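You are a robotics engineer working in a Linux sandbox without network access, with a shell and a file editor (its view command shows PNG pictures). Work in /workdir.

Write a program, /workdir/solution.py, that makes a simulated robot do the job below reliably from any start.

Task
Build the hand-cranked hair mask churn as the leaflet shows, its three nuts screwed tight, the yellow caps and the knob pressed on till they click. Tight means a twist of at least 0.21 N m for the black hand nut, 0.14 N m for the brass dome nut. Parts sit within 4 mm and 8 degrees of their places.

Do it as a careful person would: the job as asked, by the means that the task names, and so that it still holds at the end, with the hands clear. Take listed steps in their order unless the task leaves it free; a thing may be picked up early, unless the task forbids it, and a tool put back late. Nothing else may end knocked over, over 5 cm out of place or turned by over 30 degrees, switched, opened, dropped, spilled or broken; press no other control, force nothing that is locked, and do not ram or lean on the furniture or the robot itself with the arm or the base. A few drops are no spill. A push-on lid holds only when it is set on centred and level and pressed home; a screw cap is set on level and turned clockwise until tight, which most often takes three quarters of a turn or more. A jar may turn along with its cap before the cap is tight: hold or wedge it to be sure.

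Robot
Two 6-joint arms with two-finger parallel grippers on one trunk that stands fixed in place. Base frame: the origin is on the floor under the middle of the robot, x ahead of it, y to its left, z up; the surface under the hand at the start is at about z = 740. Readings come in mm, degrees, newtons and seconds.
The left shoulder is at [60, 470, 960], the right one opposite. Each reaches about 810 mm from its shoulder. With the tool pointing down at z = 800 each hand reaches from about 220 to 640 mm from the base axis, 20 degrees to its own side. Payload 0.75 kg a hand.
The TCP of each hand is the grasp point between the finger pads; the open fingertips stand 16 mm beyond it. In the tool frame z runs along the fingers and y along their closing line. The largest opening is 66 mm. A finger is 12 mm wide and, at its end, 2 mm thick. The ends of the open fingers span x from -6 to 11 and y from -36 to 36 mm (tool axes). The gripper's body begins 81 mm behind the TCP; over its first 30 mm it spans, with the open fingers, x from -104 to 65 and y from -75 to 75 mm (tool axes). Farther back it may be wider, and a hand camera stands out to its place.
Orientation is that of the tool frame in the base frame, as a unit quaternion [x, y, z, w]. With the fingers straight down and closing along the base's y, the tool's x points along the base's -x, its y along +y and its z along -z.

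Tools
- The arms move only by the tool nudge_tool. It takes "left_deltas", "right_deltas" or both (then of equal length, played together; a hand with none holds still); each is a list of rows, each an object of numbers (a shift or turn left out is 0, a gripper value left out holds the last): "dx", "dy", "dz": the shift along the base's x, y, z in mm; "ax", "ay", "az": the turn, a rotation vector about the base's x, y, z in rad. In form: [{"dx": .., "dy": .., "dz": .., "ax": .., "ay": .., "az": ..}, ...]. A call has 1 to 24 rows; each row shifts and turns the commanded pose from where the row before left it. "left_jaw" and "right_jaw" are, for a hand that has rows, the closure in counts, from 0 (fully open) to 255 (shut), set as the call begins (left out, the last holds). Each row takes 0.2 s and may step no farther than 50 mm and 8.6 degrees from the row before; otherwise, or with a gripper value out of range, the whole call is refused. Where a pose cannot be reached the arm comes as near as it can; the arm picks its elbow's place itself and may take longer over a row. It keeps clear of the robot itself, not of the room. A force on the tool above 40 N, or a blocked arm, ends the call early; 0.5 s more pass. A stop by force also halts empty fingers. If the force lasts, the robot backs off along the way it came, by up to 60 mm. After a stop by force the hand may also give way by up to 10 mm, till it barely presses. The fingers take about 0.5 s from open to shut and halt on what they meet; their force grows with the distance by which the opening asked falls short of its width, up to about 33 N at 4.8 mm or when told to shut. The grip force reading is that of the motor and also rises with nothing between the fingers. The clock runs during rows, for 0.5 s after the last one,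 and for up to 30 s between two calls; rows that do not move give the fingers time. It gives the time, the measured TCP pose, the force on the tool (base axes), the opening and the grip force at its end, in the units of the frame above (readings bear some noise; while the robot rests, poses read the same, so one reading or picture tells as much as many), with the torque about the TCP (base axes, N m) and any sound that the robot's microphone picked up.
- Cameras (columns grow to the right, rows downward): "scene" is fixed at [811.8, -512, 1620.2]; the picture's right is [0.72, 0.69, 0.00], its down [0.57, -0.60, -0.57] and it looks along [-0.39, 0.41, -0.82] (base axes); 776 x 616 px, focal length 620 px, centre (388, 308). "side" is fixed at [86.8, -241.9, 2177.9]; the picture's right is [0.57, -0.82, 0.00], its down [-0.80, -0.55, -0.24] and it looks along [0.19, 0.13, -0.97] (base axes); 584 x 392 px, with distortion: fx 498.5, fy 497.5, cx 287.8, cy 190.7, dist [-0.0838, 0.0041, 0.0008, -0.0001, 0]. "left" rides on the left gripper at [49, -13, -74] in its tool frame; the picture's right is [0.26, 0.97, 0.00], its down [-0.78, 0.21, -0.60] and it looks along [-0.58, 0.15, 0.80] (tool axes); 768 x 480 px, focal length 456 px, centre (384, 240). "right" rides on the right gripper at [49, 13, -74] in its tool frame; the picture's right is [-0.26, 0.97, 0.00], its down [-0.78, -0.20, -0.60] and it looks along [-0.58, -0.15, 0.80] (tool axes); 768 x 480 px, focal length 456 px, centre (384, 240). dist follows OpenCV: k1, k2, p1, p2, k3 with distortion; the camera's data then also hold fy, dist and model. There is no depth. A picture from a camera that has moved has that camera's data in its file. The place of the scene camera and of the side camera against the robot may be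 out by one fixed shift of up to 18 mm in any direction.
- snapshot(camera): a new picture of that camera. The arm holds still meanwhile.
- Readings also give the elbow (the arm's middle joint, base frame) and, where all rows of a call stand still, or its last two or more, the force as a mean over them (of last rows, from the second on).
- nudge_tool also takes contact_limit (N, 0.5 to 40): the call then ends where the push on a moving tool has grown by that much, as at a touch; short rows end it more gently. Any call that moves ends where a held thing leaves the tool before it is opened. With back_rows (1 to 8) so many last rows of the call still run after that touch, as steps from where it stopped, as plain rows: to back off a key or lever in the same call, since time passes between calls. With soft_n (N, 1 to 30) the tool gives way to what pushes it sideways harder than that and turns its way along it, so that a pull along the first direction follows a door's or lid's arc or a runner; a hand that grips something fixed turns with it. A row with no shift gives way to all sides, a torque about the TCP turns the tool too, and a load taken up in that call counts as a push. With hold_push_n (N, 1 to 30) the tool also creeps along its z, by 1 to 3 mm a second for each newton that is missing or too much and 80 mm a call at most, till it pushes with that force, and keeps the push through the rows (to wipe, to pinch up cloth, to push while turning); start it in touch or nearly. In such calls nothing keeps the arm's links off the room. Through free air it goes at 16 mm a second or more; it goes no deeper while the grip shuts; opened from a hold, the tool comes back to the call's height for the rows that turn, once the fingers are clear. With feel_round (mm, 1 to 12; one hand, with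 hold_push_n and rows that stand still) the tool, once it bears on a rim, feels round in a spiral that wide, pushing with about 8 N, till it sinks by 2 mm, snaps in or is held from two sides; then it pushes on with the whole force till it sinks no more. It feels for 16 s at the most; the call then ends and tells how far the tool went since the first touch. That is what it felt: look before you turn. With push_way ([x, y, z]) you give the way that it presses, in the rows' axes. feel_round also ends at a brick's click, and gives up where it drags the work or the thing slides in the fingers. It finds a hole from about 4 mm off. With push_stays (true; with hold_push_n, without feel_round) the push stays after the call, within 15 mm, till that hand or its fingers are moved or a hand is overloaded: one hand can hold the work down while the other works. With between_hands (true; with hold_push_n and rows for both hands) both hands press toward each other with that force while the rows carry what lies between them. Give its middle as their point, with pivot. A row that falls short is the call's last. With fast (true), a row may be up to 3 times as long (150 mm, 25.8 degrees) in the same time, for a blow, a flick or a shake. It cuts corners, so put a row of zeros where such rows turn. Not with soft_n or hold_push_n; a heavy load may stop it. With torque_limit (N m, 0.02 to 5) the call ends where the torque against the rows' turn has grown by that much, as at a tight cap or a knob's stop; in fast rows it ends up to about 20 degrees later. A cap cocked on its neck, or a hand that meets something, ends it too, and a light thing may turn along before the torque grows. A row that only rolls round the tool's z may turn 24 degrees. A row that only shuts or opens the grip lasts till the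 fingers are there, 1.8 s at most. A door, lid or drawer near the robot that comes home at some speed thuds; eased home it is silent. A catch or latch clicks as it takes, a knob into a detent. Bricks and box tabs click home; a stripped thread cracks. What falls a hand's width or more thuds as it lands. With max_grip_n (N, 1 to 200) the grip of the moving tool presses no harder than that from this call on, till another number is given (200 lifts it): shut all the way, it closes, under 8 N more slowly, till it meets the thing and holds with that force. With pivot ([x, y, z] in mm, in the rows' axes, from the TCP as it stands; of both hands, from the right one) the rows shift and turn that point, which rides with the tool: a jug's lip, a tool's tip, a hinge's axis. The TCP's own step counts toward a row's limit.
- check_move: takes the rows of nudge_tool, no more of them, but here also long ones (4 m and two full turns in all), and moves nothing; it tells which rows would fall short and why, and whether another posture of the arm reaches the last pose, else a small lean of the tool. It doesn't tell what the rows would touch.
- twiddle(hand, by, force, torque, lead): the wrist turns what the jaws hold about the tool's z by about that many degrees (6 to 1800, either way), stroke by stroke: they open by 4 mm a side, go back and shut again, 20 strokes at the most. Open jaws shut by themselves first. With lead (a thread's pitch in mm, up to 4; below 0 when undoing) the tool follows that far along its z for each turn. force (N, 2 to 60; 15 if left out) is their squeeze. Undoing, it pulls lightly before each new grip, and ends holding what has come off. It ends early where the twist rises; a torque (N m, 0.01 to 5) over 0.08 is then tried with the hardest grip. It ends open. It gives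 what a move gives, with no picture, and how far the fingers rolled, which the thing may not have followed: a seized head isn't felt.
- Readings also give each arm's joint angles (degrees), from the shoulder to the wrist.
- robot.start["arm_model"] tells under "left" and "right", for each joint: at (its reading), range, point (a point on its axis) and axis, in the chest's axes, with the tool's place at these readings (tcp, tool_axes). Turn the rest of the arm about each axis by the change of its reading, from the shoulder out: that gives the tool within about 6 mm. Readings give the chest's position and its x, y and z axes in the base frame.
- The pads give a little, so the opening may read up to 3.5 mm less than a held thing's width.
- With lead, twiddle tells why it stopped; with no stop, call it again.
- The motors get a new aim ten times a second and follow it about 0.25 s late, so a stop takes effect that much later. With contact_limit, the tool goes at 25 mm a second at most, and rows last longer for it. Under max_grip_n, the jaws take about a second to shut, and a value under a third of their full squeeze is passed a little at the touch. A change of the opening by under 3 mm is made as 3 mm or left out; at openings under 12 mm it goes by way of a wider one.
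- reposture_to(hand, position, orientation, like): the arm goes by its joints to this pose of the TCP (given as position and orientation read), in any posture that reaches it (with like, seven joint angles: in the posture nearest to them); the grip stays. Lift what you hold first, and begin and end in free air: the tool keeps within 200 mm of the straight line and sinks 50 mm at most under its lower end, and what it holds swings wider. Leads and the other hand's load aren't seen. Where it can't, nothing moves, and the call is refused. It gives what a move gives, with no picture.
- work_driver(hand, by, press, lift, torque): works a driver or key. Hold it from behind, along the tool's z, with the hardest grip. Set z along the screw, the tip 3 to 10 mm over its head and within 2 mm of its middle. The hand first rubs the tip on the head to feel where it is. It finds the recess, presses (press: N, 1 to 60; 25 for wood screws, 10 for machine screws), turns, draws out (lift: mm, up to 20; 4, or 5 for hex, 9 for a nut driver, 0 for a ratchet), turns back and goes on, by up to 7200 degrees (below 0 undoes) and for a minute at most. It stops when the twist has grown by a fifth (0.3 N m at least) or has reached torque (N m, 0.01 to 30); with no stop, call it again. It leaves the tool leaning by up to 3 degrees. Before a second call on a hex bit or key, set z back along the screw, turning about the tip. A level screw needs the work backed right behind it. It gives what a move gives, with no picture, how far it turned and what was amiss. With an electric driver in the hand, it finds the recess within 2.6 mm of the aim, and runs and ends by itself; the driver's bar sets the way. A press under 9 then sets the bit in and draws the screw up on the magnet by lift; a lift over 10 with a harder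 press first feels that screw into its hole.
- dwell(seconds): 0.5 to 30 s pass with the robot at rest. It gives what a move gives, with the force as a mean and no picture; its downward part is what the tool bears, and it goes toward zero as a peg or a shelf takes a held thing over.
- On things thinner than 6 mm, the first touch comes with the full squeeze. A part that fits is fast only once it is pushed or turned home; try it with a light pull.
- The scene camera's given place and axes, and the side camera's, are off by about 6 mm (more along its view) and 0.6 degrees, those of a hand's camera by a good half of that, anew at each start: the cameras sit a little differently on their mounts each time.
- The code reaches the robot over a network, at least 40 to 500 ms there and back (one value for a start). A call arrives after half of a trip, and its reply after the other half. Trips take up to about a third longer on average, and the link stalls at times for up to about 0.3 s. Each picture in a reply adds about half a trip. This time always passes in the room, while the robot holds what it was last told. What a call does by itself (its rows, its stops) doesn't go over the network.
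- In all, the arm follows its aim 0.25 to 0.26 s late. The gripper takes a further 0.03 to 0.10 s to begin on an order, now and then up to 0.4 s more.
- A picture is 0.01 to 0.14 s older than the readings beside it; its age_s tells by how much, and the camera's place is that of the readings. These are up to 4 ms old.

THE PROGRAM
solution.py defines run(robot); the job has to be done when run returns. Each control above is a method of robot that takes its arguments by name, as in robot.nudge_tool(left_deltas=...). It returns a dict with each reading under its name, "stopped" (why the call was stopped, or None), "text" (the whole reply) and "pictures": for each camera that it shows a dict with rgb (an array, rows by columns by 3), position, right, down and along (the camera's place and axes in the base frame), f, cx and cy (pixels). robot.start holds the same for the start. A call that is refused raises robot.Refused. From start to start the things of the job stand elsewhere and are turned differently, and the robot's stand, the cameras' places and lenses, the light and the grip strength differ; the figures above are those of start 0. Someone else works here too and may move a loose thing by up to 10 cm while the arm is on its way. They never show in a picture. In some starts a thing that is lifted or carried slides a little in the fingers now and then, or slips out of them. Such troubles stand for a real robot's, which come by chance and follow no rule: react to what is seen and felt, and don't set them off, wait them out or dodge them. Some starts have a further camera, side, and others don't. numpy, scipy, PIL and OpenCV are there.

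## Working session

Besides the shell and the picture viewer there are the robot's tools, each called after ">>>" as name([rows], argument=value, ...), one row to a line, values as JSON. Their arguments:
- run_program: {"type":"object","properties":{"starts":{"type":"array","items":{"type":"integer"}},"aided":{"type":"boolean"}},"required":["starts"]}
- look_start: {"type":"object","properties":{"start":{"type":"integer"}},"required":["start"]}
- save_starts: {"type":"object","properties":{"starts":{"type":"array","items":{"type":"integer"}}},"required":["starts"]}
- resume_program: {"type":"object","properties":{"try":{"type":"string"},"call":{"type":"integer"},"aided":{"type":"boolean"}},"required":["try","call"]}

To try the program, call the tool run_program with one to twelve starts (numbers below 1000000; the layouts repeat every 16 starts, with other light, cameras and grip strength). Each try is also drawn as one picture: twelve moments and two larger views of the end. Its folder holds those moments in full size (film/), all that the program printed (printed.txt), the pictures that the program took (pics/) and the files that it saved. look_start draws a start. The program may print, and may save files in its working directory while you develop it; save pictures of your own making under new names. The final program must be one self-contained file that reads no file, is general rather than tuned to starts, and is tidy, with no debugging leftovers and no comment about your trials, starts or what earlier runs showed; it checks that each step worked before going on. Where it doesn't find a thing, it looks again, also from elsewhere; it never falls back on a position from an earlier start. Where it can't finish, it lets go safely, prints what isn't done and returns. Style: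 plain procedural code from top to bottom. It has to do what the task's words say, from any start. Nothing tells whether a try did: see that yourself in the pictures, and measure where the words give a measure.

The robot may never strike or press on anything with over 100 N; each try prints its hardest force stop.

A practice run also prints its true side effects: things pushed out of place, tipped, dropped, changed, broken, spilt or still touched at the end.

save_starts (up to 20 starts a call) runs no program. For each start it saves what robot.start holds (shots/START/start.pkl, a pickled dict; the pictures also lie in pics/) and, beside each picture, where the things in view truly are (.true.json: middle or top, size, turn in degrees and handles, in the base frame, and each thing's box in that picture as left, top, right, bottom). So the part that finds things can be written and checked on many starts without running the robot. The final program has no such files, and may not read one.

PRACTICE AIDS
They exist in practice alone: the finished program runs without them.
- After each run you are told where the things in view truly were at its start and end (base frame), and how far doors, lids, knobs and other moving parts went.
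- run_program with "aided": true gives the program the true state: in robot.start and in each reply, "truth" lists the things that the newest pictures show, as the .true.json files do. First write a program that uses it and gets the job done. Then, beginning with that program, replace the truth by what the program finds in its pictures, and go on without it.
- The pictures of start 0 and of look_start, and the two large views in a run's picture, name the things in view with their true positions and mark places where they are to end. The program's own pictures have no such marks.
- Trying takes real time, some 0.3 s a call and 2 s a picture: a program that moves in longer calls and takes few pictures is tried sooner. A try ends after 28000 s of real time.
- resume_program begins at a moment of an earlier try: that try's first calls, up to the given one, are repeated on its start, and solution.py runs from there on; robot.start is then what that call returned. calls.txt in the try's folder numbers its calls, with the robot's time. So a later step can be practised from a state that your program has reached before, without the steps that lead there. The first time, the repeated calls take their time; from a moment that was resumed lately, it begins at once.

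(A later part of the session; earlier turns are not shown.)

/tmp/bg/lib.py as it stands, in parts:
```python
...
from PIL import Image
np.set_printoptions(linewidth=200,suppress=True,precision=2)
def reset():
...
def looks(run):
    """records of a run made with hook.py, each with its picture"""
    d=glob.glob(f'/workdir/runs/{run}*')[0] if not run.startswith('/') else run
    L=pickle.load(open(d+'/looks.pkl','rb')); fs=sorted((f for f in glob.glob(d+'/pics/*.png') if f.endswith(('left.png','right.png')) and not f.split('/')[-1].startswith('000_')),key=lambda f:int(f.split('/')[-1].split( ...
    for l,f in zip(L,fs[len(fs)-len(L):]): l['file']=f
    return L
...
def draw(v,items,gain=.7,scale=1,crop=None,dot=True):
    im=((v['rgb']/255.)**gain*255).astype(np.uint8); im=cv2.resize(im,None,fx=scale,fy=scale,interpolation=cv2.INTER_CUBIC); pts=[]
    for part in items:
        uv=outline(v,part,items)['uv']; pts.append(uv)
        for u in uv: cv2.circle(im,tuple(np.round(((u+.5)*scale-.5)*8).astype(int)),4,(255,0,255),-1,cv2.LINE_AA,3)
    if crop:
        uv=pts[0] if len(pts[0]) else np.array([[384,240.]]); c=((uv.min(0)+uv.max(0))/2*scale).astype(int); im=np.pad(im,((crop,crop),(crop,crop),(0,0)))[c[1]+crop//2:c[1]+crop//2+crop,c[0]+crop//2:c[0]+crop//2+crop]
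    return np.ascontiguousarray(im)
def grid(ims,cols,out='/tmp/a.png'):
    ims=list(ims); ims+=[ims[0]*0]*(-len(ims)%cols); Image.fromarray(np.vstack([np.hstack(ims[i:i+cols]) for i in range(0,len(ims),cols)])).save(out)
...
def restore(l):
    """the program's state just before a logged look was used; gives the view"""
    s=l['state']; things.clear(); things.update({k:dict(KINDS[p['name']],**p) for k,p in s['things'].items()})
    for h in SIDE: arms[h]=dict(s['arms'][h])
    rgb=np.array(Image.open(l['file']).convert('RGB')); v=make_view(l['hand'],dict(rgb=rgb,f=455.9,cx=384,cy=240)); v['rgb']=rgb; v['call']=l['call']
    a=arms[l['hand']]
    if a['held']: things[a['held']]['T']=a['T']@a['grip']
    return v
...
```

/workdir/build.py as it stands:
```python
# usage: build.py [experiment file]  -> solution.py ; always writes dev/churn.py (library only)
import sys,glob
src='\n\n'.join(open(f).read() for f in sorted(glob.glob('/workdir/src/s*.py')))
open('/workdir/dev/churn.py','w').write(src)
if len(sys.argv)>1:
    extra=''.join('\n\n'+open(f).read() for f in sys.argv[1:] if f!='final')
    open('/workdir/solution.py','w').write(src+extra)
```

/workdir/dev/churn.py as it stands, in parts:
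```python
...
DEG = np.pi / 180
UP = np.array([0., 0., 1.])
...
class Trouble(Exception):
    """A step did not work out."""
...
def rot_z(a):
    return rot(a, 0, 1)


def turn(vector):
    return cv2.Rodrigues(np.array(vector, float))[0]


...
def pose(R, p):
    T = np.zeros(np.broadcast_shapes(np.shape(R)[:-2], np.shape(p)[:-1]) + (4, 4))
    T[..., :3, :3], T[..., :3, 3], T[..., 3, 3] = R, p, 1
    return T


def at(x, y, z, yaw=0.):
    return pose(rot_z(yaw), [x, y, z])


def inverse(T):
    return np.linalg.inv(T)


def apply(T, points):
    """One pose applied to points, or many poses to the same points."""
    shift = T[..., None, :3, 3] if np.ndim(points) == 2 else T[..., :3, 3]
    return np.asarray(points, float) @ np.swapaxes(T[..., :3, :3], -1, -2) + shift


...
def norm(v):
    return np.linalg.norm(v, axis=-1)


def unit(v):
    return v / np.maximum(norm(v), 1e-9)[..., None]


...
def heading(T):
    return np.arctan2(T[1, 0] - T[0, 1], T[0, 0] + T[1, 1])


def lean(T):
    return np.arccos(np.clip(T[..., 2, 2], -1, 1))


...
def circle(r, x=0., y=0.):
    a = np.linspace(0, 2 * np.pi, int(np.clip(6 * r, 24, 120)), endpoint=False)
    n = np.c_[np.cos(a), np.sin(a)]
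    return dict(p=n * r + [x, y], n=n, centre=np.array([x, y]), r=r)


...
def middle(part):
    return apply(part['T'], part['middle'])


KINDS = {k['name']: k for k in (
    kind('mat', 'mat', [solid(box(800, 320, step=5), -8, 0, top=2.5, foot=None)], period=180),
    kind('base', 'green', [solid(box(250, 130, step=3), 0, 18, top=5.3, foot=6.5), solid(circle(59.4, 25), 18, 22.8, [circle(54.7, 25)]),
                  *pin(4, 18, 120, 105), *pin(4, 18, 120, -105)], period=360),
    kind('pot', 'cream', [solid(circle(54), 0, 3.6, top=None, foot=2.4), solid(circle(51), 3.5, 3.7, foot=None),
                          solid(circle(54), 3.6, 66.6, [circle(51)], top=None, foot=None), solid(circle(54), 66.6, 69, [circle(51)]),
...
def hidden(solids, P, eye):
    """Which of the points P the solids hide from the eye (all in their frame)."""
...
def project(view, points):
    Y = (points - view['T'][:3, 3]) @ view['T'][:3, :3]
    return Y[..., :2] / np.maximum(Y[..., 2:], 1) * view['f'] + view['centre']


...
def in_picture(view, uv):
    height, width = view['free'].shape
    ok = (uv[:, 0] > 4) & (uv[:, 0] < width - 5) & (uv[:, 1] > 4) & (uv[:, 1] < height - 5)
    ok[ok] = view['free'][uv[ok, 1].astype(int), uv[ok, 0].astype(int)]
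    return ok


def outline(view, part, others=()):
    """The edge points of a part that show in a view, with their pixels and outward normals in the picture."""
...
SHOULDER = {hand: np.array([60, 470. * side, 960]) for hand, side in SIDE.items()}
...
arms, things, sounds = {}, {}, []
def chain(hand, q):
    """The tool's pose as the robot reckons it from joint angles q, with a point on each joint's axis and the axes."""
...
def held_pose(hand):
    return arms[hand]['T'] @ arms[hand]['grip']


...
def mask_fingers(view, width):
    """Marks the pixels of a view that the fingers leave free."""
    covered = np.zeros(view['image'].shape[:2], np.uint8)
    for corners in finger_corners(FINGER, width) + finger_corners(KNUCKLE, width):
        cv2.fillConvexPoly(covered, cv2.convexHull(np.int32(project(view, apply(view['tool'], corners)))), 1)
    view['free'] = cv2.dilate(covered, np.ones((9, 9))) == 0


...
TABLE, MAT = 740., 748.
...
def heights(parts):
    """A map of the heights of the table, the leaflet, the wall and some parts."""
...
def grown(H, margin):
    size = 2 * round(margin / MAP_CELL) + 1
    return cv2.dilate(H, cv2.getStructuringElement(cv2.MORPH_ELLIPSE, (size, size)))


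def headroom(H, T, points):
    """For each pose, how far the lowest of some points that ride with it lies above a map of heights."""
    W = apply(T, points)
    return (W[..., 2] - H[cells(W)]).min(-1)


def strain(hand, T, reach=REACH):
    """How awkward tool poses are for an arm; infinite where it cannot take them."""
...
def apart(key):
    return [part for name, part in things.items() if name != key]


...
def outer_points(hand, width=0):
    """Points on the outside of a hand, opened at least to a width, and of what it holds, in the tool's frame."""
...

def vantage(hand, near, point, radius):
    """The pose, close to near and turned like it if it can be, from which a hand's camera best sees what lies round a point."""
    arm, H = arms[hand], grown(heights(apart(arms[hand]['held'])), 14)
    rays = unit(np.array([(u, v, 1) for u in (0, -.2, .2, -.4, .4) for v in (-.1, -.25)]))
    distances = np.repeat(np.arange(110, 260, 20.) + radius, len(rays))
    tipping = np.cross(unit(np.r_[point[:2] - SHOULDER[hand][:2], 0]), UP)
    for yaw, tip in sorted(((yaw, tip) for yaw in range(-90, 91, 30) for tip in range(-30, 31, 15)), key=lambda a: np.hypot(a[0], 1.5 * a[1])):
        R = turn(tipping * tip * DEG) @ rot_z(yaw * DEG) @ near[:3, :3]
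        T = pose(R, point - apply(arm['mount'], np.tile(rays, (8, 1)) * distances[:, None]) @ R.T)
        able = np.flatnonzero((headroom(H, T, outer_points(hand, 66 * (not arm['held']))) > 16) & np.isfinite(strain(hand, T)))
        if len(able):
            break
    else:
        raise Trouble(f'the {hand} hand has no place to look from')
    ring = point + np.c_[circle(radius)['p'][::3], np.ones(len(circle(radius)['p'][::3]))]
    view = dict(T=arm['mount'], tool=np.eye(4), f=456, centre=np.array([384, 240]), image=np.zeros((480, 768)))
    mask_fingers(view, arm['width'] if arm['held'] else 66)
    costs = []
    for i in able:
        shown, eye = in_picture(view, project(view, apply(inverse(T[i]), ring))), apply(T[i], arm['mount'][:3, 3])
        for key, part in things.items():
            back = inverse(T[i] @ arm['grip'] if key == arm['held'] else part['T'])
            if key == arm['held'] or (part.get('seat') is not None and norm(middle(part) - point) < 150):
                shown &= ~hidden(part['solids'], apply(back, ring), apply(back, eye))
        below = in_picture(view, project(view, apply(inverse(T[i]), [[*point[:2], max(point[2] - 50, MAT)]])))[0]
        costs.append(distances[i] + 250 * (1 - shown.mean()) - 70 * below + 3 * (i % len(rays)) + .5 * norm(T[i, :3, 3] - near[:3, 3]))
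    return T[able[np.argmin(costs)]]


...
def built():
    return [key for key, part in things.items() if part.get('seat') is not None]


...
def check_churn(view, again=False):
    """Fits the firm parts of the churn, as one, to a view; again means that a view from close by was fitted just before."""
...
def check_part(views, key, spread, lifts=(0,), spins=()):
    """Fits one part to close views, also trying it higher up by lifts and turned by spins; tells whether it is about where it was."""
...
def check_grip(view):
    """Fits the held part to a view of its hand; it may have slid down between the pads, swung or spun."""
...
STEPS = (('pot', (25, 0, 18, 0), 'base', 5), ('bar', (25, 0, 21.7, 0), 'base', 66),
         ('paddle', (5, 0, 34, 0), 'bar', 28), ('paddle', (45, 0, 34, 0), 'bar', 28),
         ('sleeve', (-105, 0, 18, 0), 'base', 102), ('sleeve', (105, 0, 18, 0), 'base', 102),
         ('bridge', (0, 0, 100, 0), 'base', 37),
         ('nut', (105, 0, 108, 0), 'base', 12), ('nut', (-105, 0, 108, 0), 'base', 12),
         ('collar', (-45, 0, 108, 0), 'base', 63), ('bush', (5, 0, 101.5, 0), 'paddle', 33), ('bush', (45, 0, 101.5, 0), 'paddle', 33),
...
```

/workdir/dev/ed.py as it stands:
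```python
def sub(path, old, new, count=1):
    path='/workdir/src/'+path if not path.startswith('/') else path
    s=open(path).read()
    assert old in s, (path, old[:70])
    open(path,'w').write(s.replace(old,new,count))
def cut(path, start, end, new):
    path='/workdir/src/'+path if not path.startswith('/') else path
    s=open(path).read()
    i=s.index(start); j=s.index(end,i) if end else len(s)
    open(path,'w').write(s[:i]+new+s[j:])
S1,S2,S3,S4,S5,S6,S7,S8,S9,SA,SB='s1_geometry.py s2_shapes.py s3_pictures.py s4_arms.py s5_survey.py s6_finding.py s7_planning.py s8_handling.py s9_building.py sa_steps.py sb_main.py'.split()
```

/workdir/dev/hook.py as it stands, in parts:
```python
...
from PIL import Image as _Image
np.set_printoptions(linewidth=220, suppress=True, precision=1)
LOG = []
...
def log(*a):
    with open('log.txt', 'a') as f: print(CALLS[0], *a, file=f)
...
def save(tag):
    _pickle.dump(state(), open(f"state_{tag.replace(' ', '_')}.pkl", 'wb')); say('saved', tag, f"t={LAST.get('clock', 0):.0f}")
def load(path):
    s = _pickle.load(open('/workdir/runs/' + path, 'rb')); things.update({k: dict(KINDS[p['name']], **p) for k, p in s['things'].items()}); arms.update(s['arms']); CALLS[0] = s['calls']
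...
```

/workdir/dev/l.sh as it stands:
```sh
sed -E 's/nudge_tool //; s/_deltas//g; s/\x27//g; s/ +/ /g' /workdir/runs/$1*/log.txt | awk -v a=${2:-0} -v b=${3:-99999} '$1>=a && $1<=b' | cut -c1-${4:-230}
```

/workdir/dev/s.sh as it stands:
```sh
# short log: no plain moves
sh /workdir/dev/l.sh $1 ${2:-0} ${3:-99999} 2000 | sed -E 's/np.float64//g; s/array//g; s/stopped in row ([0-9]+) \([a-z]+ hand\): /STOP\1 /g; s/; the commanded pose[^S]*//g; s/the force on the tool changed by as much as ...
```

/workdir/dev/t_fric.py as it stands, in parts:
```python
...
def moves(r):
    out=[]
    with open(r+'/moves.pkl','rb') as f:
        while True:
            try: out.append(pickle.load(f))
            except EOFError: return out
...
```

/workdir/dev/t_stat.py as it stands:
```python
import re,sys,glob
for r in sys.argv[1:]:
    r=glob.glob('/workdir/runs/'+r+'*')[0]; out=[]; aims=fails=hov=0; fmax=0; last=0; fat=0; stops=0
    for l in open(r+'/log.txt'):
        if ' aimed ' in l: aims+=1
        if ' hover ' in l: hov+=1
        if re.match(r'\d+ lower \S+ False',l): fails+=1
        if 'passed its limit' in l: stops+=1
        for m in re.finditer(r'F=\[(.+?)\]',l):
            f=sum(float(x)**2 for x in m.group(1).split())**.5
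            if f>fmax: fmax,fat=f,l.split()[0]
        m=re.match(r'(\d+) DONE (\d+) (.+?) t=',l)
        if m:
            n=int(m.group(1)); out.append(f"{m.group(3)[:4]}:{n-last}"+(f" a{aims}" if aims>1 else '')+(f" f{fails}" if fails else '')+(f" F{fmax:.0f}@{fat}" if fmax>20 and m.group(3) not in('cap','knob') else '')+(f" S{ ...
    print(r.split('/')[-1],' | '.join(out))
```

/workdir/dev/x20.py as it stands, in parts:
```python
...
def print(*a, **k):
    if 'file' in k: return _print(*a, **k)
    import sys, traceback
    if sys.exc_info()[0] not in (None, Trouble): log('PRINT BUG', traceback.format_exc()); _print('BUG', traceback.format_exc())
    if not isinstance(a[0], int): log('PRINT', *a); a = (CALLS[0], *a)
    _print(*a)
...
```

```bash
cd /workdir; python3 dev/t_stat.py 040_start56 040_start54; sh dev/s.sh 040_start56 594 720 170 | grep -v snapshot | grep -v -E "^[0-9]+ (hover)" | head -70
```

```text
040_start56 pot:113 | bar:33 | padd:31 | padd:36 | slee:51 | slee:33 | brid:58 F23@349 | nut:129 | nut:77 | coll:33 | bush:69 | bush:55 f1 | gear:27 | gear:27 | cap:31 | cap:24 | big :35 | cran:77 F21@884 | dome:72 | knob:54 f1
040_start54 pot:97 | bar:42 | padd:40 f1 | padd:35 | slee:56 | slee:42 | brid:109 a2 f2 F29@368 | nut:103 | nut:89 | coll:32 | bush:36 | bush:37 | gear:34 f1 | gear:30 | cap:30
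594 churn True ((0.65), 950) [ 0.3 -0. -0.8] [-0.1 -0. 0.1] z -0.4
594 part collar True 0.86 [-0.7 -0.3 0.6] [ 0.1 -0.2 0. ] at [-45.1 0.7 108.6] tool [-27.2 2.2 46.7]
594 verify collar 0.86 mine [-45. 0. 112.] yaw -90.2 tilt 0.0
594 DONE 9 collar t=1252 18:01
594 plan bush [ 472.5 -162.9] 1.1 [(right, (1.1), tilt, 20, ([ 471.4, -157.9, 849.1]))]
597 part bush True 0.87 [ 2.5 -8.5 -0.2] [-0.1 -0. -0. ] at [276.3 101.8 0.2] tool [-13.9 2.6 45.6]
602 {right: 1, max_grip_n: 200, right_jaw: 255} t=1269 r p=[313.4 78.6 771.1] F=[1.1 2.2 5.7] w=26.1 g=33.2 
604 {right: 16} t=1274 r p=[430.9 -77. 928.6] F=[ 0.4 1.5 -0.2] w=0.0 g=26.3 STOP12 the held thing left the tool
604 PRINT Trouble: the bush has slipped out of the right hand.
630 found bush 0.61 [370.4 3.2 755.2] tilt 0 was [433.3 -70.6 910.8]
630 plan bush [ 472.5 -162.9] 0.8 [(right, (0.8), tilt, 5, ([ 471.4, -157.9, 849.1]))]
633 part bush True 0.8 [ 0.6 -0.6 -0.3] [-0.1 -0.1 -0. ] at [183. 64.7 0.4] tool [-17.7 5.5 36.8]
639 {right: 1, max_grip_n: 200, right_jaw: 255} t=1356 r p=[374.5 -4.5 770.9] F=[1.7 1.6 7.7] w=25.8 g=33.0 
643 grip True ((0.83), 171) [-0.8 -0.1 1.9] [ 0.1 -0.4 -0.1]
643 churn True ((0.66), 637) [ 0.4 -0.2 1. ] [ 0.2 -0.3 -0.4] z 0.6
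643 part paddle 2 True 0.67 [-0.1 0.8 0. ] [-0.2 0.4 0.1] at [ 4.5 0.6 34. ] tool [-31.6 35.3 131.7]
648 grip True ((0.86), 172) [-0. -0.1 0.1] [ 0.2 -0. -0.1]
648 churn True ((0.61), 447) [ 0.4 -0.1 -0.3] [-0. -0. 0.1] z 0.3
650 grip True ((0.84), 172) [-0. -0. 0.] [ 0.1 -0. -0. ]
650 churn True ((0.61), 431) [0. 0.3 0.1] [-0. -0. 0.1] z 0.4
650 aimed bush right [ 0. -0.4 41.6] mine [ 4.9 -1.1 150.3] yaw -45.0 tilt 0.3 | host mine [ 4.8 -0. 85.5] yaw -90.1 tilt 0.8 | cam [-43.2 35.1 97.2]
652 lower 27 True [ 0.7 -1.2 28.1] [1.2 0.7 2.3]
652 lower 27 True [ 0.7 -1.2 28.1] [1.2 0.7 2.3]
655 lower 9.5 True [ 1. -1.5 8.2] [1.2 1.2 1. ]
657 shifted [-0.4 -0.7 -1. ]
658 lower 0.5 True [-0.1 -0.4 0.6] [0.3 1.1 1.5]
658 lower 0.5 True [-0.1 -0.4 0.6] [0.3 1.1 1.5]
663 churn True ((0.59), 901) [-0.4 0. 0. ] [-0.1 0.1 -0. ] z 0.4
663 part bush True 0.84 [ 0.5 -0.2 -1. ] [ 0. -0.1 0. ] at [ 4.7 -0.4 100.5] tool [ 0.3 2.7 50.2]
663 verify bush 0.84 mine [ 5. -0. 108.8] yaw -45.3 tilt 0.0
663 DONE 10 bush t=1395 18:04
663 plan bush 2 [ 473. -162.9] 5.8 [(left, (5.8), tilt, 45, ([ 463.2, -118.8, 849.9]))]
663 plan bush 2 [513. 69.1] 1.2 [(left, (1.2), tilt, 15, ([520.4, 113.5, 849.9]))]
663 plan bush 2 [ 469. -138.9] 4.2 [(left, (4.2), tilt, 40, ([459.8, -94.8, 849.9]))]
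668 part bush 2 False 0.71 [0. 0. 0.] [0. 0. 0.] at [480.5 -19.4 0.4] tool [ 19.8 -39.7 47.5]
668 PRINT Trouble: the bush 2 is not where it was.
681 found bush 2 0.68 [397. 301.7 755. ] tilt 2 was [394. 311.4 755.6]
681 plan bush 2 [ 473. -162.9] 6.0 [(left, (6.0), tilt, 45, ([ 463.2, -118.8, 849.9]))]
681 plan bush 2 [513. 69.1] 1.4 [(left, (1.4), tilt, 15, ([520.4, 113.5, 849.9]))]
681 plan bush 2 [ 469. -138.9] 4.3 [(left, (4.3), tilt, 40, ([459.8, -94.8, 849.9]))]
684 part bush 2 True 0.88 [-1.9 -0.9 -0.3] [-0.4 1.7 -0. ] at [469.8 -18.5 -0.5] tool [21.8 11.6 36.2]
690 {left: 1, max_grip_n: 200, left_jaw: 255} t=1464 l p=[405.4 298.5 775.3] F=[-4.2 1.6 3.9] w=25.8 g=33.0 
696 grip True ((0.85), 162) [-0.1 0. -0.2] [-0. -0.3 0.3]
696 churn True ((0.75), 612) [-0.5 0.5 -0.7] [0.2 0.2 0.6] z -0.3
696 part paddle True 0.57 [0.4 0.4 0. ] [-0.2 0.3 0.7] at [45.9 0.8 34. ] tool [-44.9 -13.2 120.2]
702 grip True ((0.9), 161) [ 0.5 -0. -0.8] [ 0. 0.3 -0.1]
702 churn True ((0.75), 749) [ 0.1 0.3 -0.1] [ 0. 0. -0.1] z -0.4
702 aimed bush 2 left [ 0.6 0.7 39.6] mine [ 46.8 1. 148.3] yaw 1.2 tilt 0.7 | host mine [46.1 0.6 85.5] yaw -89.2 tilt 0.3 | cam [77.7 61.8 45.1]
705 lower 27 True [-0.3 1.2 28.5] [-0.2 -1.2 1.5]
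705 lower 27 True [-0.3 1.2 28.5] [-0.2 -1.2 1.5]
709 lower 9.5 True [ 0.2 1. 10.3] [-2.4 4.5 1.7]
710 shifted [-0.4 0.3 2.3]
712 lower 0.5 False [-2.1 -1.8 6.5] [-0.8 0.9 10.9]
713 rub [0.5 0.1 1.3] [-0.5 -0.6 2.4]
713 lower 0.5 True [0.5 0.1 1.3] [-0.5 -0.6 2.4]
718 churn True ((0.72), 1264) [-0.6 0.1 -0.1] [-0.2 0. -0.2] z -0.5
718 part bush 2 True 0.92 [ 0.3 -0.6 -0.3] [-0.2 -0. -0. ] at [ 44.4 -0.2 101.2] tool [64.5 42. 61.6]
718 verify bush 2 0.92 mine [ 45. 0. 108.8] yaw -0.5 tilt 0.0
718 DONE 11 bush t=1520 18:07
718 plan gear [ 472.1 -162. ] 0.4 [(right, (0.4), tilt, 10, ([ 470.9, -157.2, 863.5]))]
```

```bash
cd /workdir; sh dev/l.sh 040_start56 372 386 250; sh dev/l.sh 040_start56 880 898 250; ls runs/040_start56/film; python3 - <<'E'
from PIL import Image; import glob, numpy as np
fs=sorted(glob.glob('/workdir/runs/040_start56/film/*'))
a=[np.array(Image.open(f).convert('RGB')).astype(float) for f in fs]
print([x.shape for x in a])
im=np.hstack([(a[0]+a[7])/2,(a[7]+a[-1])/2]); Image.fromarray(((im/255)**.7*255).astype(np.uint8)).save('/tmp/a.png')
E
```

```text
372 {left: 3, right: 3} t=808 l p=[459.8 58.4 885.6] F=[ -4. 2.3 -12.7] w=7.2 g=32.6 r p=[ 463.7 -153.8 884.4] F=[ -2.9 -0.9 -11.6] w=7.2 g=33.2 
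373 {left: 23, right: 23} t=813 l p=[465.9 -49.2 877.9] F=[-8.1 12.2 -6.4] w=7.2 g=33.4 r p=[ 494.5 -257.4 875.3] F=[ 8.1 8.1 -9.3] w=7.2 g=32.9 
374 {left: 3, right: 3} t=814 l p=[447.8 -64.2 879.6] F=[ -0.3 2.3 -14.3] w=7.2 g=32.2 r p=[ 496.4 -269.1 876. ] F=[ 0.7 1.1 -14.5] w=7.2 g=32.6 
375 {left: 3, right: 3} t=815 l p=[449.6 -63.1 880. ] F=[ 4.7 -7.2 -11.8] w=7.2 g=32.7 r p=[ 497.3 -268.3 877.2] F=[ 1.7 2. -13.5] w=7.2 g=33.0 
376 {left: 2, right: 2} t=816 l p=[448.3 -63. 878.2] F=[-0.1 -1. 2.6] w=7.2 g=32.7 r p=[ 496.1 -267.9 875.5] F=[1.1 0.7 7.7] w=7.2 g=32.7 
377 {left: 1, left_jaw: 155} t=818 l p=[450.3 -62.7 879.4] F=[-6. 8.4 0.3] w=26.4 g=0.0 
378 {right: 1, right_jaw: 155} t=819 r p=[ 496.3 -268.9 874.7] F=[1.7 0.5 2.3] w=26.4 g=0.1 
379 {left: 2} t=820 l p=[451.4 -62.9 905.4] F=[ 0.6 -1.7 -3.9] w=26.4 g=0.1 
380 {left: 5, left_jaw: 0} t=822 l p=[431. -45.4 903.2] F=[ 6.7 -9.9 -1.1] w=66.1 g=0.1 
381 churn True (np.float64(0.6), 841) [-0. -1. -0.1] [-0.2 -0.2 0.3] z -0.5
382 {right: 2} t=823 r p=[ 496.4 -269. 900. ] F=[-0.3 0.5 -3.2] w=26.4 g=0.1 
383 {right: 3, right_jaw: 0} t=824 r p=[ 477.4 -275.7 907.8] F=[ 7.4 2.6 -0.6] w=66.1 g=0.0 
384 churn True (np.float64(0.66), 565) [-0.7 2. -0.1] [0.2 0. 0.1] z -0.6
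384 slid [463. -43. 746.3] [ 479. -159. 746.3] [ 475.1 -160.8 747.4] 583 530
384 plan nut [ 475.1 -160.8] 3.1 [(right, np.float64(3.1), tilt, 0, array([452.8, -58.1, 855.3]))]
385 {left: 24} t=831 l p=[ 341.3 350.4 1041.5] F=[ 3.9 -1.3 0.6] w=66.1 g=0.1 
386 {left: 5} t=832 l p=[ 290.3 393.1 1041.7] F=[ 4.3 -1.8 1.2] w=66.1 g=0.0 
880 {left: 3, right: 3} t=1845 l p=[437.3 -58.4 878.1] F=[ 0.4 -0.7 -12.8] w=28.7 g=33.4 r p=[ 484.2 -270.4 875.5] F=[ -1.8 0.6 -14.8] w=28.7 g=33.1 
881 {left: 3, right: 3} t=1846 l p=[440.6 -57.1 884.4] F=[ -3.6 4.4 -13.4] w=28.7 g=32.9 r p=[ 488.5 -269.1 882.4] F=[ -3.2 0.1 -13.8] w=28.7 g=33.1 
882 {left: 3, right: 3} t=1848 l p=[442.3 -59.5 878.6] F=[-7.2 10.1 -9.4] w=28.7 g=32.5 r p=[ 491.2 -270.9 883.7] F=[ -5.1 -0.4 -14.1] w=29.0 g=33.3 
883 {left: 15, right: 15} t=1851 l p=[469.7 -9.5 879.1] F=[ 9.9 -14.2 -9.7] w=28.7 g=32.8 r p=[ 484.2 -227. 876.1] F=[-7.9 -6.9 -7.1] w=28.7 g=33.1 
884 {left: 3, right: 3} t=1853 l p=[472.1 -4.2 879.2] F=[ 10.9 -15.4 -9.3] w=28.7 g=33.2 r p=[ 483.2 -221.9 878.8] F=[ -2.3 -4.1 -13.7] w=28.7 g=32.9 
885 {left: 4, right: 4} t=1854 l p=[473.1 -0.7 879.5] F=[ 3. -7.2 -11.7] w=28.7 g=33.4 r p=[ 483.4 -218. 881.2] F=[ -2. -3.4 -15.6] w=28.7 g=33.4 
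886 {left: 3, right: 3} t=1855 l p=[473.3 -0.7 879. ] F=[ 2.7 -3.4 1.1] w=28.7 g=32.7 r p=[ 481.9 -218.1 876. ] F=[-6.4 -4.7 6.4] w=28.7 g=32.7 
887 {left: 1, left_jaw: 73} t=1856 l p=[472.5 -1.4 879.1] F=[ 2.3 -3.3 0.3] w=46.7 g=0.1 
888 {right: 1, right_jaw: 73} t=1858 r p=[ 482. -218.1 874. ] F=[ 1. -0.4 2.6] w=46.7 g=0.0 
889 {left: 2} t=1859 l p=[473.4 -2.2 906.1] F=[ 0.5 -1.2 -2.8] w=46.7 g=0.1 
890 {left: 5, left_jaw: 0} t=1860 l p=[453.2 18. 902.7] F=[ 6.8 -7.8 -1.4] w=65.8 g=0.0 
891 churn True (np.float64(0.59), 786) [0.3 0.2 0.3] [0.1 0. 0.5] z -0.2
892 {right: 3} t=1863 r p=[ 482.7 -216.6 923.6] F=[ 0.7 0.3 -3.6] w=46.7 g=0.1 
893 {right: 4, right_jaw: 0} t=1864 r p=[ 463.8 -224. 908. ] F=[ 7.5 4.1 -0.5] w=65.8 g=0.0 
894 churn True (np.float64(0.59), 711) [-1. -0.3 -0.3] [-0. 0. -0.4] z -0.5
894 slid [ 471.9 -161.7 747.5] [ 483.9 -105.7 747.5] [ 482.6 -106.9 747.5] 642 559
894 plan crank [ 482.6 -106.9] 0.9 [(right, np.float64(0.9), tilt, 5, array([ 483.6, -151.6, 897.6]))]
895 {left: 24} t=1870 l p=[ 325.1 362.2 1039.3] F=[ 4.5 -1.9 1.7] w=65.8 g=0.0 
896 {left: 4} t=1872 l p=[ 290.7 393.5 1041.6] F=[ 4.7 -2.2 1.3] w=65.8 g=0.1 
897 {right: 17, right_jaw: 0} t=1876 r p=[ 392.4 -322.1 808.5] F=[ 6. 2.4 -2.3] w=65.8 g=0.1 
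898 part crank False 0.68 [0. 0. 0.] [0. 0. 0.] at [-162. 80.2 -0. ] tool [ 45.8 -10.3 60.4]
898 PRINT Trouble: the crank is not where it was.
00_0s.png
01_55s.png
02_137s.png
03_198s.png
04_325s.png
05_509s.png
06_787s.png
07_1029s.png
08_1267s.png
09_1484s.png
10_1833s.png
11_2231s.png
[(400, 640, 3), (400, 640, 3), (400, 640, 3), (400, 640, 3), (400, 640, 3), (400, 640, 3), (400, 640, 3), (400, 640, 3), (400, 640, 3), (400, 640, 3), (400, 640, 3), (400, 640, 3)]
```

View /tmp/a.png

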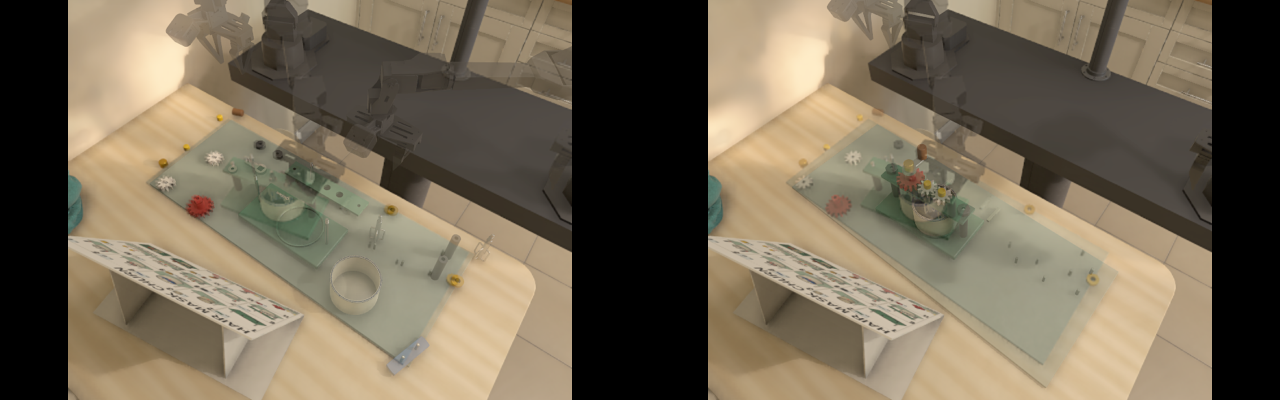

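```bash
cd /workdir/dev; export OMP_NUM_THREADS=1; cat > t_slide.py <<'E'
from lib import *
for run in sys.argv[1:]:
    M=[]
    with open(f'/workdir/runs/{run}/moves.pkl','rb') as f:
        while True:
            try: M.append(pickle.load(f))
            except EOFError: break
    by={}
    for m in M: by.setdefault(m['call'],{})[m['hand']]=m
    last=-9
    for c,d in by.items():
        if len(d)==2:
            if c>last+1: z0={h:chain(h,d[h]['q0'])[0][:3,3] for h in d}; print(run)
            last=c
            print(' ',c,*[f"{h[0]} aim {chain(h,m['path'][-1])[0][:3,3]-z0[h]} got {chain(h,m['q1'])[0][:3,3]-z0[h]} F {np.array(m['F'])} r {norm(chain(h,m['q1'])[0][:2,3]-SHOULDER[h][:2]):.0f}" for h,m in d.items()])
E
sed -i 's/precision=2/precision=1/' lib.py; python3 t_slide.py 040_start56 040_start54 038_start18 038_start22; sed -i 's/precision=1/precision=2/' lib.py
```

```text
040_start56
  60 l aim [-0.1  0.  10. ] got [-4.5 -1.2  3.3] F [  1.3  -1.2 -10.1] r 623 r aim [ 0.1 -0.  10. ] got [-4.8 -0.4  1. ] F [  4.3   4.  -10.8] r 509
  61 l aim [ 3.   0.8 11.9] got [-1.3 -0.4  7.2] F [ -3.4   2.6 -10.9] r 625 r aim [ 3.5  0.2 13.5] got [-1.7  0.7  5.2] F [  0.2   0.9 -10.7] r 512
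  62 l aim [-27.9  41.6  11.3] got [-31.8  40.    1.1] F [ 7.7 -7.9 -8.4] r 575 r aim [-27.3  40.5  12.8] got [-31.7  39.1   4. ] F [  2.1   2.3 -10.8] r 510
  63 l aim [-27.2  42.   14.4] got [-31.8  41.7   2.9] F [  1.1  -2.4 -11.7] r 573 r aim [-26.6  41.3  13.8] got [-31.5  40.3   5.8] F [ -0.5   0.6 -12.1] r 511
  64 l aim [-31.8  41.7  -0.2] got [-31.9  41.6   0. ] F [ 0.2 -1.   3.1] r 573 r aim [-31.5  40.3  -0. ] got [-31.4  41.5   0.1] F [-0.2  0.3  8.7] r 512
040_start56
  370 l aim [-0.1 -0.  10. ] got [-5.4 -0.3  0.6] F [ -0.4  -0.7 -13.2] r 570 r aim [ 0.1  0.  10. ] got [-6.2 -0.3  0.1] F [ -0.4   1.4 -13.8] r 507
  371 l aim [ 3.5  0.1 13.8] got [-3.3 -0.6  5.4] F [ -2.1   0.7 -13.1] r 572 r aim [ 4.5  0.2 14.2] got [-2.4  0.2  7.3] F [ -3.4  -1.8 -13.4] r 510
  372 l aim [ 5.6  0.3 14.2] got [0.2 0.2 7.8] F [ -4.    2.3 -12.7] r 574 r aim [ 6.3 -0.  13.3] got [0.5 0.3 9.3] F [ -2.9  -0.9 -11.6] r 513
  373 l aim [  -0.3 -117.1   11.6] got [   6.  -107.9    0.5] F [-8.1 12.2 -6.4] r 659 r aim [  40.  -112.3    9.8] got [  31.3 -103.3    0.1] F [ 8.1  8.1 -9.3] r 484
  374 l aim [  -8.7 -123.7   14.4] got [ -12.1 -122.6    1.9] F [ -0.3   2.3 -14.3] r 660 r aim [  42.  -118.4   13. ] got [  33.3 -115.     1.1] F [  0.7   1.1 -14.5] r 480
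  375 l aim [  -4.3 -120.1   16.4] got [ -10.1 -121.2    2.1] F [  4.7  -7.2 -11.8] r 660 r aim [  42.6 -116.4   15.7] got [  34.4 -113.9    2.2] F [  1.7   2.  -13.5] r 482
  376 l aim [ -10.1 -121.2   -0. ] got [ -11.3 -121.2    0.2] F [-0.1 -1.   2.6] r 659 r aim [  34.4 -113.9    0.2] got [  33.  -113.9    0.4] F [1.1 0.7 7.7] r 481
040_start56
  880 l aim [-0.1  0.  10. ] got [-5.   0.8  0.9] F [  0.4  -0.7 -12.8] r 649 r aim [ 0.1 -0.  10. ] got [-6.5  0.3  0.4] F [ -1.8   0.6 -14.8] r 469
  881 l aim [ 3.3 -0.6 13.6] got [-2.2  2.   6.7] F [ -3.6   4.4 -13.4] r 650 r aim [ 4.7 -0.4 14. ] got [-2.3  1.5  7.2] F [ -3.2   0.1 -13.8] r 473
  882 l aim [ 4.8 -2.1 13.1] got [-0.4 -0.5  1.1] F [-7.2 10.1 -9.4] r 653 r aim [ 6.4 -1.5 13.2] got [ 0.3 -0.1  8.6] F [ -5.1  -0.4 -14.1] r 475
  883 l aim [39.  57.5 17.3] got [27.2 49.4  1.9] F [  9.9 -14.2  -9.7] r 631 r aim [-3.7 52.2 11.1] got [-6.6 43.7  0.7] F [-7.9 -6.9 -7.1] r 489
  884 l aim [43.7 64.4 20.8] got [29.4 55.   1.7] F [ 10.9 -15.4  -9.3] r 628 r aim [-5.8 59.2 14.6] got [-7.8 48.9  3.5] F [ -2.3  -4.1 -13.7] r 490
  885 l aim [46.9 67.3 24.4] got [30.5 58.3  2.4] F [  3.   -7.2 -11.7] r 626 r aim [-7.1 62.4 16.2] got [-7.4 52.7  6. ] F [ -2.   -3.4 -15.6] r 493
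  886 l aim [30.5 58.3  0.6] got [30.9 58.5  1.6] F [ 2.7 -3.4  1.1] r 626 r aim [-7.4 52.7  0.1] got [-8.8 52.6  1.1] F [-6.4 -4.7  6.4] r 491
040_start54
  60 l aim [-0.   0.1 10. ] got [-5.2 -2.1  2.6] F [ -0.6  -0.7 -11.3] r 556 r aim [-0.  0. 10.] got [-5.  -1.4  1.6] F [ -0.1   1.2 -10.9] r 569
  61 l aim [ 3.6  1.6 12.5] got [0.9 0.7 8.6] F [ -0.3   0.3 -10.7] r 559 r aim [ 3.4  1.1 13. ] got [0.1 0.8 9.6] F [-2.7 -1.  -9.9] r 575
  62 l aim [ 2.9  1.1 10.8] got [1.8 1.2 7.7] F [ 8.1 -6.4 -8.4] r 559 r aim [ 3.3  0.6 10.4] got [0.7 1.8 7.8] F [ 6.3  6.4 -8.2] r 576
  63 l aim [-28.6 -38.2  11.7] got [-32.2 -37.5   5.4] F [-5.4  4.3 -4.9] r 559 r aim [-28.1 -39.3  10.7] got [-33.9 -37.6   0.8] F [ 8.   8.2 -9.9] r 524
  64 l aim [-28.1 -39.5  12.9] got [-31.2 -38.9   9.2] F [ 0.7 -1.5 -9.7] r 561 r aim [-26.5 -40.8  14.6] got [-33.  -39.2   4.4] F [ 6.2  5.6 -9.9] r 524
  65 l aim [-31.1 -38.9   0.4] got [-32.5 -38.4  -0. ] F [-7.   6.2  4.1] r 560 r aim [-32.9 -39.3  -0.1] got [-34.5 -38.7   0.1] F [-0.8 -0.5 10.6] r 523Traceback (most recent call last):
  File "/workdir/dev/t_slide.py", line 4, in <module>
    with open(f'/workdir/runs/{run}/moves.pkl','rb') as f:
         ~~~~^^^^^^^^^^^^^^^^^^^^^^^^^^^^^^^^^^^^^^^
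FileNotFoundError: [Errno 2] No such file or directory: '/workdir/runs/038_start18/moves.pkl'
```

```bash
cd /workdir/dev; export OMP_NUM_THREADS=1; python3 - <<'E'
from ed import *
cut(S7,'def vantage(',None,'''def in_sight(hand, T, points):
    """Which of some points a hand's camera would see from each of the poses T, past the fingers, the held part and the churn."""
    arm = arms[hand]
    view = dict(T=arm['mount'], tool=np.eye(4), f=456, centre=np.array([384, 240]), image=np.zeros((480, 768)))
    mask_fingers(view, arm['width'] if arm['held'] else 66)
    near = [part for part in apart(arm['held']) if part.get('seat') is not None and norm(middle(part) - points[0]) < 160]
    framed = np.array([in_picture(view, project(view, local)) for local in apply(inverse(T), points)])
    shown = framed.copy()
    for tool, row in zip(T, shown):
        for part in near + [dict(things[arm['held']], T=tool @ arm['grip'])] if arm['held'] else near:
            back = inverse(part['T'])
            row &= ~hidden(part['solids'], apply(back, points), apply(back @ tool, arm['mount'][:3, 3]))
    return framed, shown


def vantage(hand, near, point, radius):
    """The pose, close to near and turned like it if that will do, from which a hand's camera best sees what lies round a point."""
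    arm, H = arms[hand], grown(heights(apart(arms[hand]['held'])), 14)
    rays = unit(np.array([(u, v, 1) for u in (0, -.2, .2, -.4, .4) for v in (-.1, -.25)]))
    distances = np.repeat(np.arange(110, 260, 20.) + radius, len(rays))
    rim = circle(radius)['p'][::3]
    points = np.vstack([point + np.c_[rim, np.ones(len(rim))], np.r_[point[:2], max(point[2] - 50, MAT)]])
    tipping, best = np.cross(unit(np.r_[point[:2] - SHOULDER[hand][:2], 0]), UP), (np.inf, 0, None)
    for turning, yaw, tip in sorted((np.hypot(yaw, 1.5 * tip), yaw, tip) for yaw in range(-90, 91, 30) for tip in range(-30, 31, 15)):
        R = turn(tipping * tip * DEG) @ rot_z(yaw * DEG) @ near[:3, :3]
        T = pose(R, point - apply(arm['mount'], np.tile(rays, (8, 1)) * distances[:, None]) @ R.T)
        able = np.flatnonzero((headroom(H, T, outer_points(hand, 66 * (not arm['held']))) > 16) & np.isfinite(strain(hand, T)))
        if len(able):
            framed, shown = in_sight(hand, T[able], points)
            shares = shown[:, :-1].mean(1)
            costs = (distances[able] + 250 * (1 - shares) - 70 * framed[:, -1] + 3 * (able % len(rays)) +
                     .5 * norm(T[able, :3, 3] - near[:3, 3]) + turning / 2 + 200 * (shares < .6))
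            best = min(best, (costs.min(), shares[costs.argmin()], T[able[costs.argmin()]]), key=lambda found: found[0])
        if best[1] >= .6:
            break
    if best[2] is None:
        raise Trouble(f'the {hand} hand has no place to look from')
    VANT.append((turning, best[1]))
    return best[2]
VANT = []
''')
E
python3 ../build.py; cat > t_vant.py <<'E'
from lib import *
import time
for run in sys.argv[1:]:
    L=looks(run); last=None; out=[]
    for l in L:
        s=l['state']; h=l['hand']; a=s['arms'][h]
        if not a['held'] or a['held']=='bridge': last=None; continue
        if a['held']==last: continue
        key=last=a['held']
        things.clear(); things.update({k:dict(KINDS[p['name']],**p) for k,p in s['things'].items()}); arms.update({k:dict(v) for k,v in s['arms'].items()})
        name=things[key]['name']; sts=[st for st in STEPS if st[0]==name]; done=sum(things[k]['name']==name for k in built())
        if done>=len(sts): continue
        st=sts[done]; seat=at(*st[1][:3]); goal=things['base']['T']@seat; p=apply(goal,[0,0,st[3]])
        if norm(held_pose(h)[:2,3]-p[:2])>130 or lean(held_pose(h))>40*DEG: continue
        goal=at(*goal[:3,3],heading(held_pose(h))); near=goal@at(0,0,st[3]+20)@inverse(a['grip']); t0=time.time(); T=vantage(h,near,p,15)
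        out.append(f"{key[:4]}:{VANT[-1][0]:.0f}/{VANT[-1][1]:.2f}/{norm(T[:3,3]-a['T'][:3,3]):.0f}mm"+(f"/{time.time()-t0:.0f}s" if time.time()-t0>1.5 else ''))
    print(run,*out,flush=True)
E
python3 t_vant.py 040_start54 040_start56 038_start18 037_start23 037_start29 034_start0 036_start17 035_start4
```

```text
040_start54 bar:0/0.83/3mm padd:0/1.00/2mm padd:38/0.63/187mm slee:0/1.00/4mm slee:0/1.00/2mm nut:0/0.77/2mm nut :0/0.93/2mm coll:0/1.00/1mm bush:0/1.00/3mm bush:0/1.00/2mm gear:0/1.00/1mm gear:0/1.00/2mm cap:0/1.00/4mm cap :0/1.00/3mm cap :0/1.00/3mm cap :0/1.00/3mm cap :0/1.00/3mm
040_start56 bar:0/0.90/2mm padd:0/0.87/2mm padd:0/1.00/2mm slee:0/1.00/3mm slee:0/1.00/1mm nut:0/0.73/2mm nut :0/0.67/2mm coll:0/1.00/22mm bush:0/1.00/31mm bush:0/1.00/1mm gear:0/1.00/2mm gear:0/1.00/2mm cap:0/1.00/3mm cap :0/0.93/3mm big :0/0.93/5mm cran:0/1.00/1mm dome:0/1.00/4mm knob:0/1.00/3mm
038_start18 pot:0/0.93/3mm bar:0/1.00/4mm padd:0/1.00/1mm padd:0/1.00/3mm slee:0/1.00/3mm slee:0/1.00/22mm nut:0/1.00/10mm nut :0/1.00/1mm coll:0/1.00/2mm bush:0/1.00/1mm bush:0/1.00/20mm gear:0/1.00/1mm gear:0/1.00/3mm gear:0/1.00/9mm cap :0/1.00/5mm cap:0/0.93/4mm big :0/0.93/2mm cran:0/1.00/2mm dome:0/1.00/3mm knob:0/0.97/42mm
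037_start23 bar:0/1.00/3mm padd:0/1.00/2mm padd:0/1.00/3mm slee:0/1.00/2mm slee:0/1.00/2mm nut:0/0.60/4mm nut :0/0.77/1mm coll:0/1.00/3mm bush:0/1.00/1mm bush:0/1.00/4mm gear:0/1.00/2mm gear:0/1.00/4mm cap:0/1.00/2mm cap :0/1.00/3mm big :0/0.90/1mm cran:0/1.00/2mm dome:0/1.00/2mm
037_start29 pot:0/1.00/2mm bar:0/1.00/2mm padd:0/1.00/3mm padd:0/1.00/1mm slee:0/1.00/3mm slee:0/1.00/3mm nut:0/1.00/3mm nut :0/0.90/3mm coll:0/1.00/5mm bush:0/1.00/6mm bush:0/1.00/3mm gear:0/1.00/2mm gear:0/1.00/0mm
034_start0 bar:0/1.00/2mm padd:0/1.00/3mm padd:45/0.80/81mm slee:0/1.00/2mm slee:0/1.00/1mm nut:0/0.67/4mm nut :0/0.60/1mm coll:0/1.00/3mm bush:0/1.00/2mm bush:0/1.00/3mm gear:0/1.00/3mm gear:0/1.00/3mm cap:0/1.00/2mm cap :0/1.00/2mm big :0/0.83/3mm cran:0/1.00/3mm dome:0/1.00/2mm knob:0/0.73/3mm knob:0/1.00/5mm knob:0/1.00/11mm knob:0/1.00/25mm knob:0/1.00/31mm knob:0/1.00/33mm
036_start17 bar:0/1.00/1mm padd:0/1.00/3mm padd:0/1.00/3mm slee:0/1.00/2mm slee:0/1.00/2mm nut :0/1.00/2mm nut:0/1.00/2mm coll:0/1.00/1mm bush:0/1.00/1mm bush:0/1.00/2mm gear:0/1.00/2mm gear:0/1.00/1mm cap:0/1.00/1mm cap :0/1.00/2mm cap :0/1.00/20mm big :0/1.00/4mm cran:0/1.00/3mm dome:0/1.00/2mm knob:0/0.93/21mm
035_start4 bar:0/1.00/3mm padd:0/1.00/1mm padd:0/1.00/2mm slee:0/1.00/3mm slee:0/1.00/2mm nut:0/1.00/1mm nut :0/1.00/3mm coll:0/1.00/1mm bush:0/1.00/3mm bush:0/1.00/2mm gear:0/1.00/5mm gear:0/1.00/2mm cap:0/1.00/3mm cap :0/1.00/3mm big :0/0.67/3mm cran:0/1.00/2mm dome:0/1.00/3mm
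```

```bash
cd /workdir/dev; export OMP_NUM_THREADS=1; cat > t_bar.py <<'E'
from lib import *
import re
ims=[]
for run in sys.argv[1:]:
    text=open(f'/workdir/runs/{run}/log.txt').read()
    calls=sorted({int(m) for m in re.findall(r'^(\d+) part (?:bar|paddle)',text,re.M)})
    L=looks(run)
    for l in L:
        if l['call'] not in calls: continue
        v=restore(l)
        if 'bar' not in built() or 'sleeve' in built() or 'sleeve 2' in built(): continue
        for k,p in things.items():
            if p['name']=='paddle' and p.get('placed') and k not in built(): p['seat']=p['placed'][2]
        if arms[l['hand']]['held']: check_grip(v)
        if not check_churn(v): continue
        b=things['bar']; n=len(outline(v,b,apart('bar'))['uv']); out=[]
        if not n: continue
        for spread,spins in (([1.5,1.5,.1,.003,.003,.04],()),([2.5,2.5,.1,.003,.003,.09],range(-12,13,6))):
            things['bar']=b; ok=check_part([v],'bar',spread,spins=spins); P=inverse(things['base']['T'])@things['bar']['T']
            out.append(f"{ok} {things['bar']['share']:.2f} pins {apply(P,[[-20,0,0],[20,0,0]])[:,:2].ravel().round(1)}")
        print(run,l['call'],n,*out,flush=True)
        if run=='040_start54' and l['call']==179: ims.append(draw(v,[p for k,p in things.items() if k in ('bar','pot','paddle','base')],scale=2))
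grid(ims,1)
E
python3 t_bar.py 040_start54 040_start56 038_start18 037_start23 037_start29 034_start0 036_start17 035_start4
```

```text
040_start54 152 176 True 0.54 pins [ 5.   0.9 44.9  0.5] True 0.50 pins [ 4.9  1.  44.9  1.2]
040_start54 179 111 True 0.52 pins [ 5.6 -2.6 45.6 -2.6] True 0.52 pins [ 6.   2.3 45.7 -2.4]
040_start56 152 3 True 0.81 pins [ 5.7 -0.9 45.7 -0.7] True 0.94 pins [ 5.1  1.1 44.9 -2.9]
040_start56 162 179 True 0.76 pins [ 5.8 -0.7 45.8 -1. ] True 0.75 pins [ 5.8 -0.7 45.8 -1. ]
040_start56 177 174 True 0.80 pins [ 4.7 -0.5 44.7 -0.5] True 0.79 pins [ 4.6 -0.4 44.6 -0.5]
040_start56 190 61 True 0.63 pins [ 4.4 -0.7 44.4 -0.9] True 0.65 pins [ 4.4 -0.7 44.4 -0.9]
040_start56 213 42 True 0.72 pins [ 4.9 -0.  44.9  0.2] True 0.72 pins [ 5.  -0.  45.   0.4]
038_start18 159 276 True 0.65 pins [44.6  0.5  4.6  0.5] True 0.64 pins [44.6  0.6  4.6  0.5]
038_start18 185 103 True 0.70 pins [45.1  0.3  5.1  0.3] True 0.70 pins [45.1  0.3  5.1  0.3]
038_start18 198 156 True 0.74 pins [45.3  0.3  5.3  0.1] True 0.74 pins [45.3  0.3  5.3  0.1]
038_start18 215 97 True 0.72 pins [44.1 -1.5  4.2 -0.6] True 0.72 pins [44.1 -1.6  4.1 -0.6]
037_start23 183 262 True 0.72 pins [ 4.1 -0.2 44.1 -0.4] True 0.72 pins [ 4.1 -0.2 44.1 -0.4]
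037_start23 205 195 True 0.72 pins [ 4.7 -1.1 44.7 -0.6] True 0.72 pins [ 4.7 -1.1 44.7 -0.6]
037_start23 217 110 True 0.75 pins [ 4.8 -1.  44.8 -0.8] True 0.74 pins [ 4.8 -1.2 44.8 -0.7]
037_start23 242 107 True 0.74 pins [ 3.9 -0.9 43.9 -2.2] True 0.74 pins [ 3.9 -1.  43.8 -2.3]
037_start29 144 300 True 0.77 pins [45.4  0.8  5.4  0.9] True 0.78 pins [45.4  0.8  5.4  0.9]
037_start29 158 227 True 0.79 pins [45.9  1.9  5.9  1.9] True 0.79 pins [45.9  1.9  5.9  1.9]
037_start29 171 133 True 0.68 pins [45.8  1.9  5.8  2.2] True 0.69 pins [45.8  1.9  5.8  2.2]
037_start29 189 116 True 0.50 pins [45.2  1.1  5.2  1.5] True 0.49 pins [45.1  1.1  5.1  1.5]
034_start0 191 51 True 0.79 pins [ 5.7 -0.3 45.7 -0.1] True 0.80 pins [ 5.7 -0.3 45.7 -0.1]
034_start0 199 101 True 0.57 pins [ 5.9 -0.1 45.8 -0.1] True 0.57 pins [ 5.9 -0.1 45.9 -0.2]
034_start0 215 43 True 0.64 pins [ 5.  -0.6 45.  -0.3] True 0.65 pins [ 4.9 -0.6 44.9 -0.3]
036_start17 150 247 True 0.72 pins [ 4.5  1.3 44.5  1.4] True 0.72 pins [ 4.5  1.3 44.5  1.4]
036_start17 169 190 True 0.75 pins [ 4.8 -1.1 44.8 -2.6] True 0.75 pins [ 4.8 -1.1 44.8 -2.6]
036_start17 180 152 True 0.72 pins [ 5.  -1.2 44.9 -2.7] True 0.71 pins [ 5.  -1.2 44.9 -2.7]
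036_start17 196 131 True 0.64 pins [ 4.6 -0.1 44.6 -0.9] True 0.64 pins [ 4.6 -0.1 44.5 -0.9]
035_start4 142 200 True 0.70 pins [ 5.1 -0.5 45.1 -0.7] True 0.70 pins [ 5.1 -0.5 45.1 -0.8]
035_start4 159 95 True 0.79 pins [ 4.9  0.6 44.9 -0.1] True 0.79 pins [ 4.9  0.6 44.9 -0.1]
035_start4 172 85 True 0.64 pins [ 4.9  0.1 44.9 -0.1] True 0.63 pins [ 4.9  1.1 44.9 -0.1]
035_start4 194 125 True 0.70 pins [ 5.  -0.1 45.   0.5] True 0.70 pins [ 5.  -0.1 45.   0.5]
```

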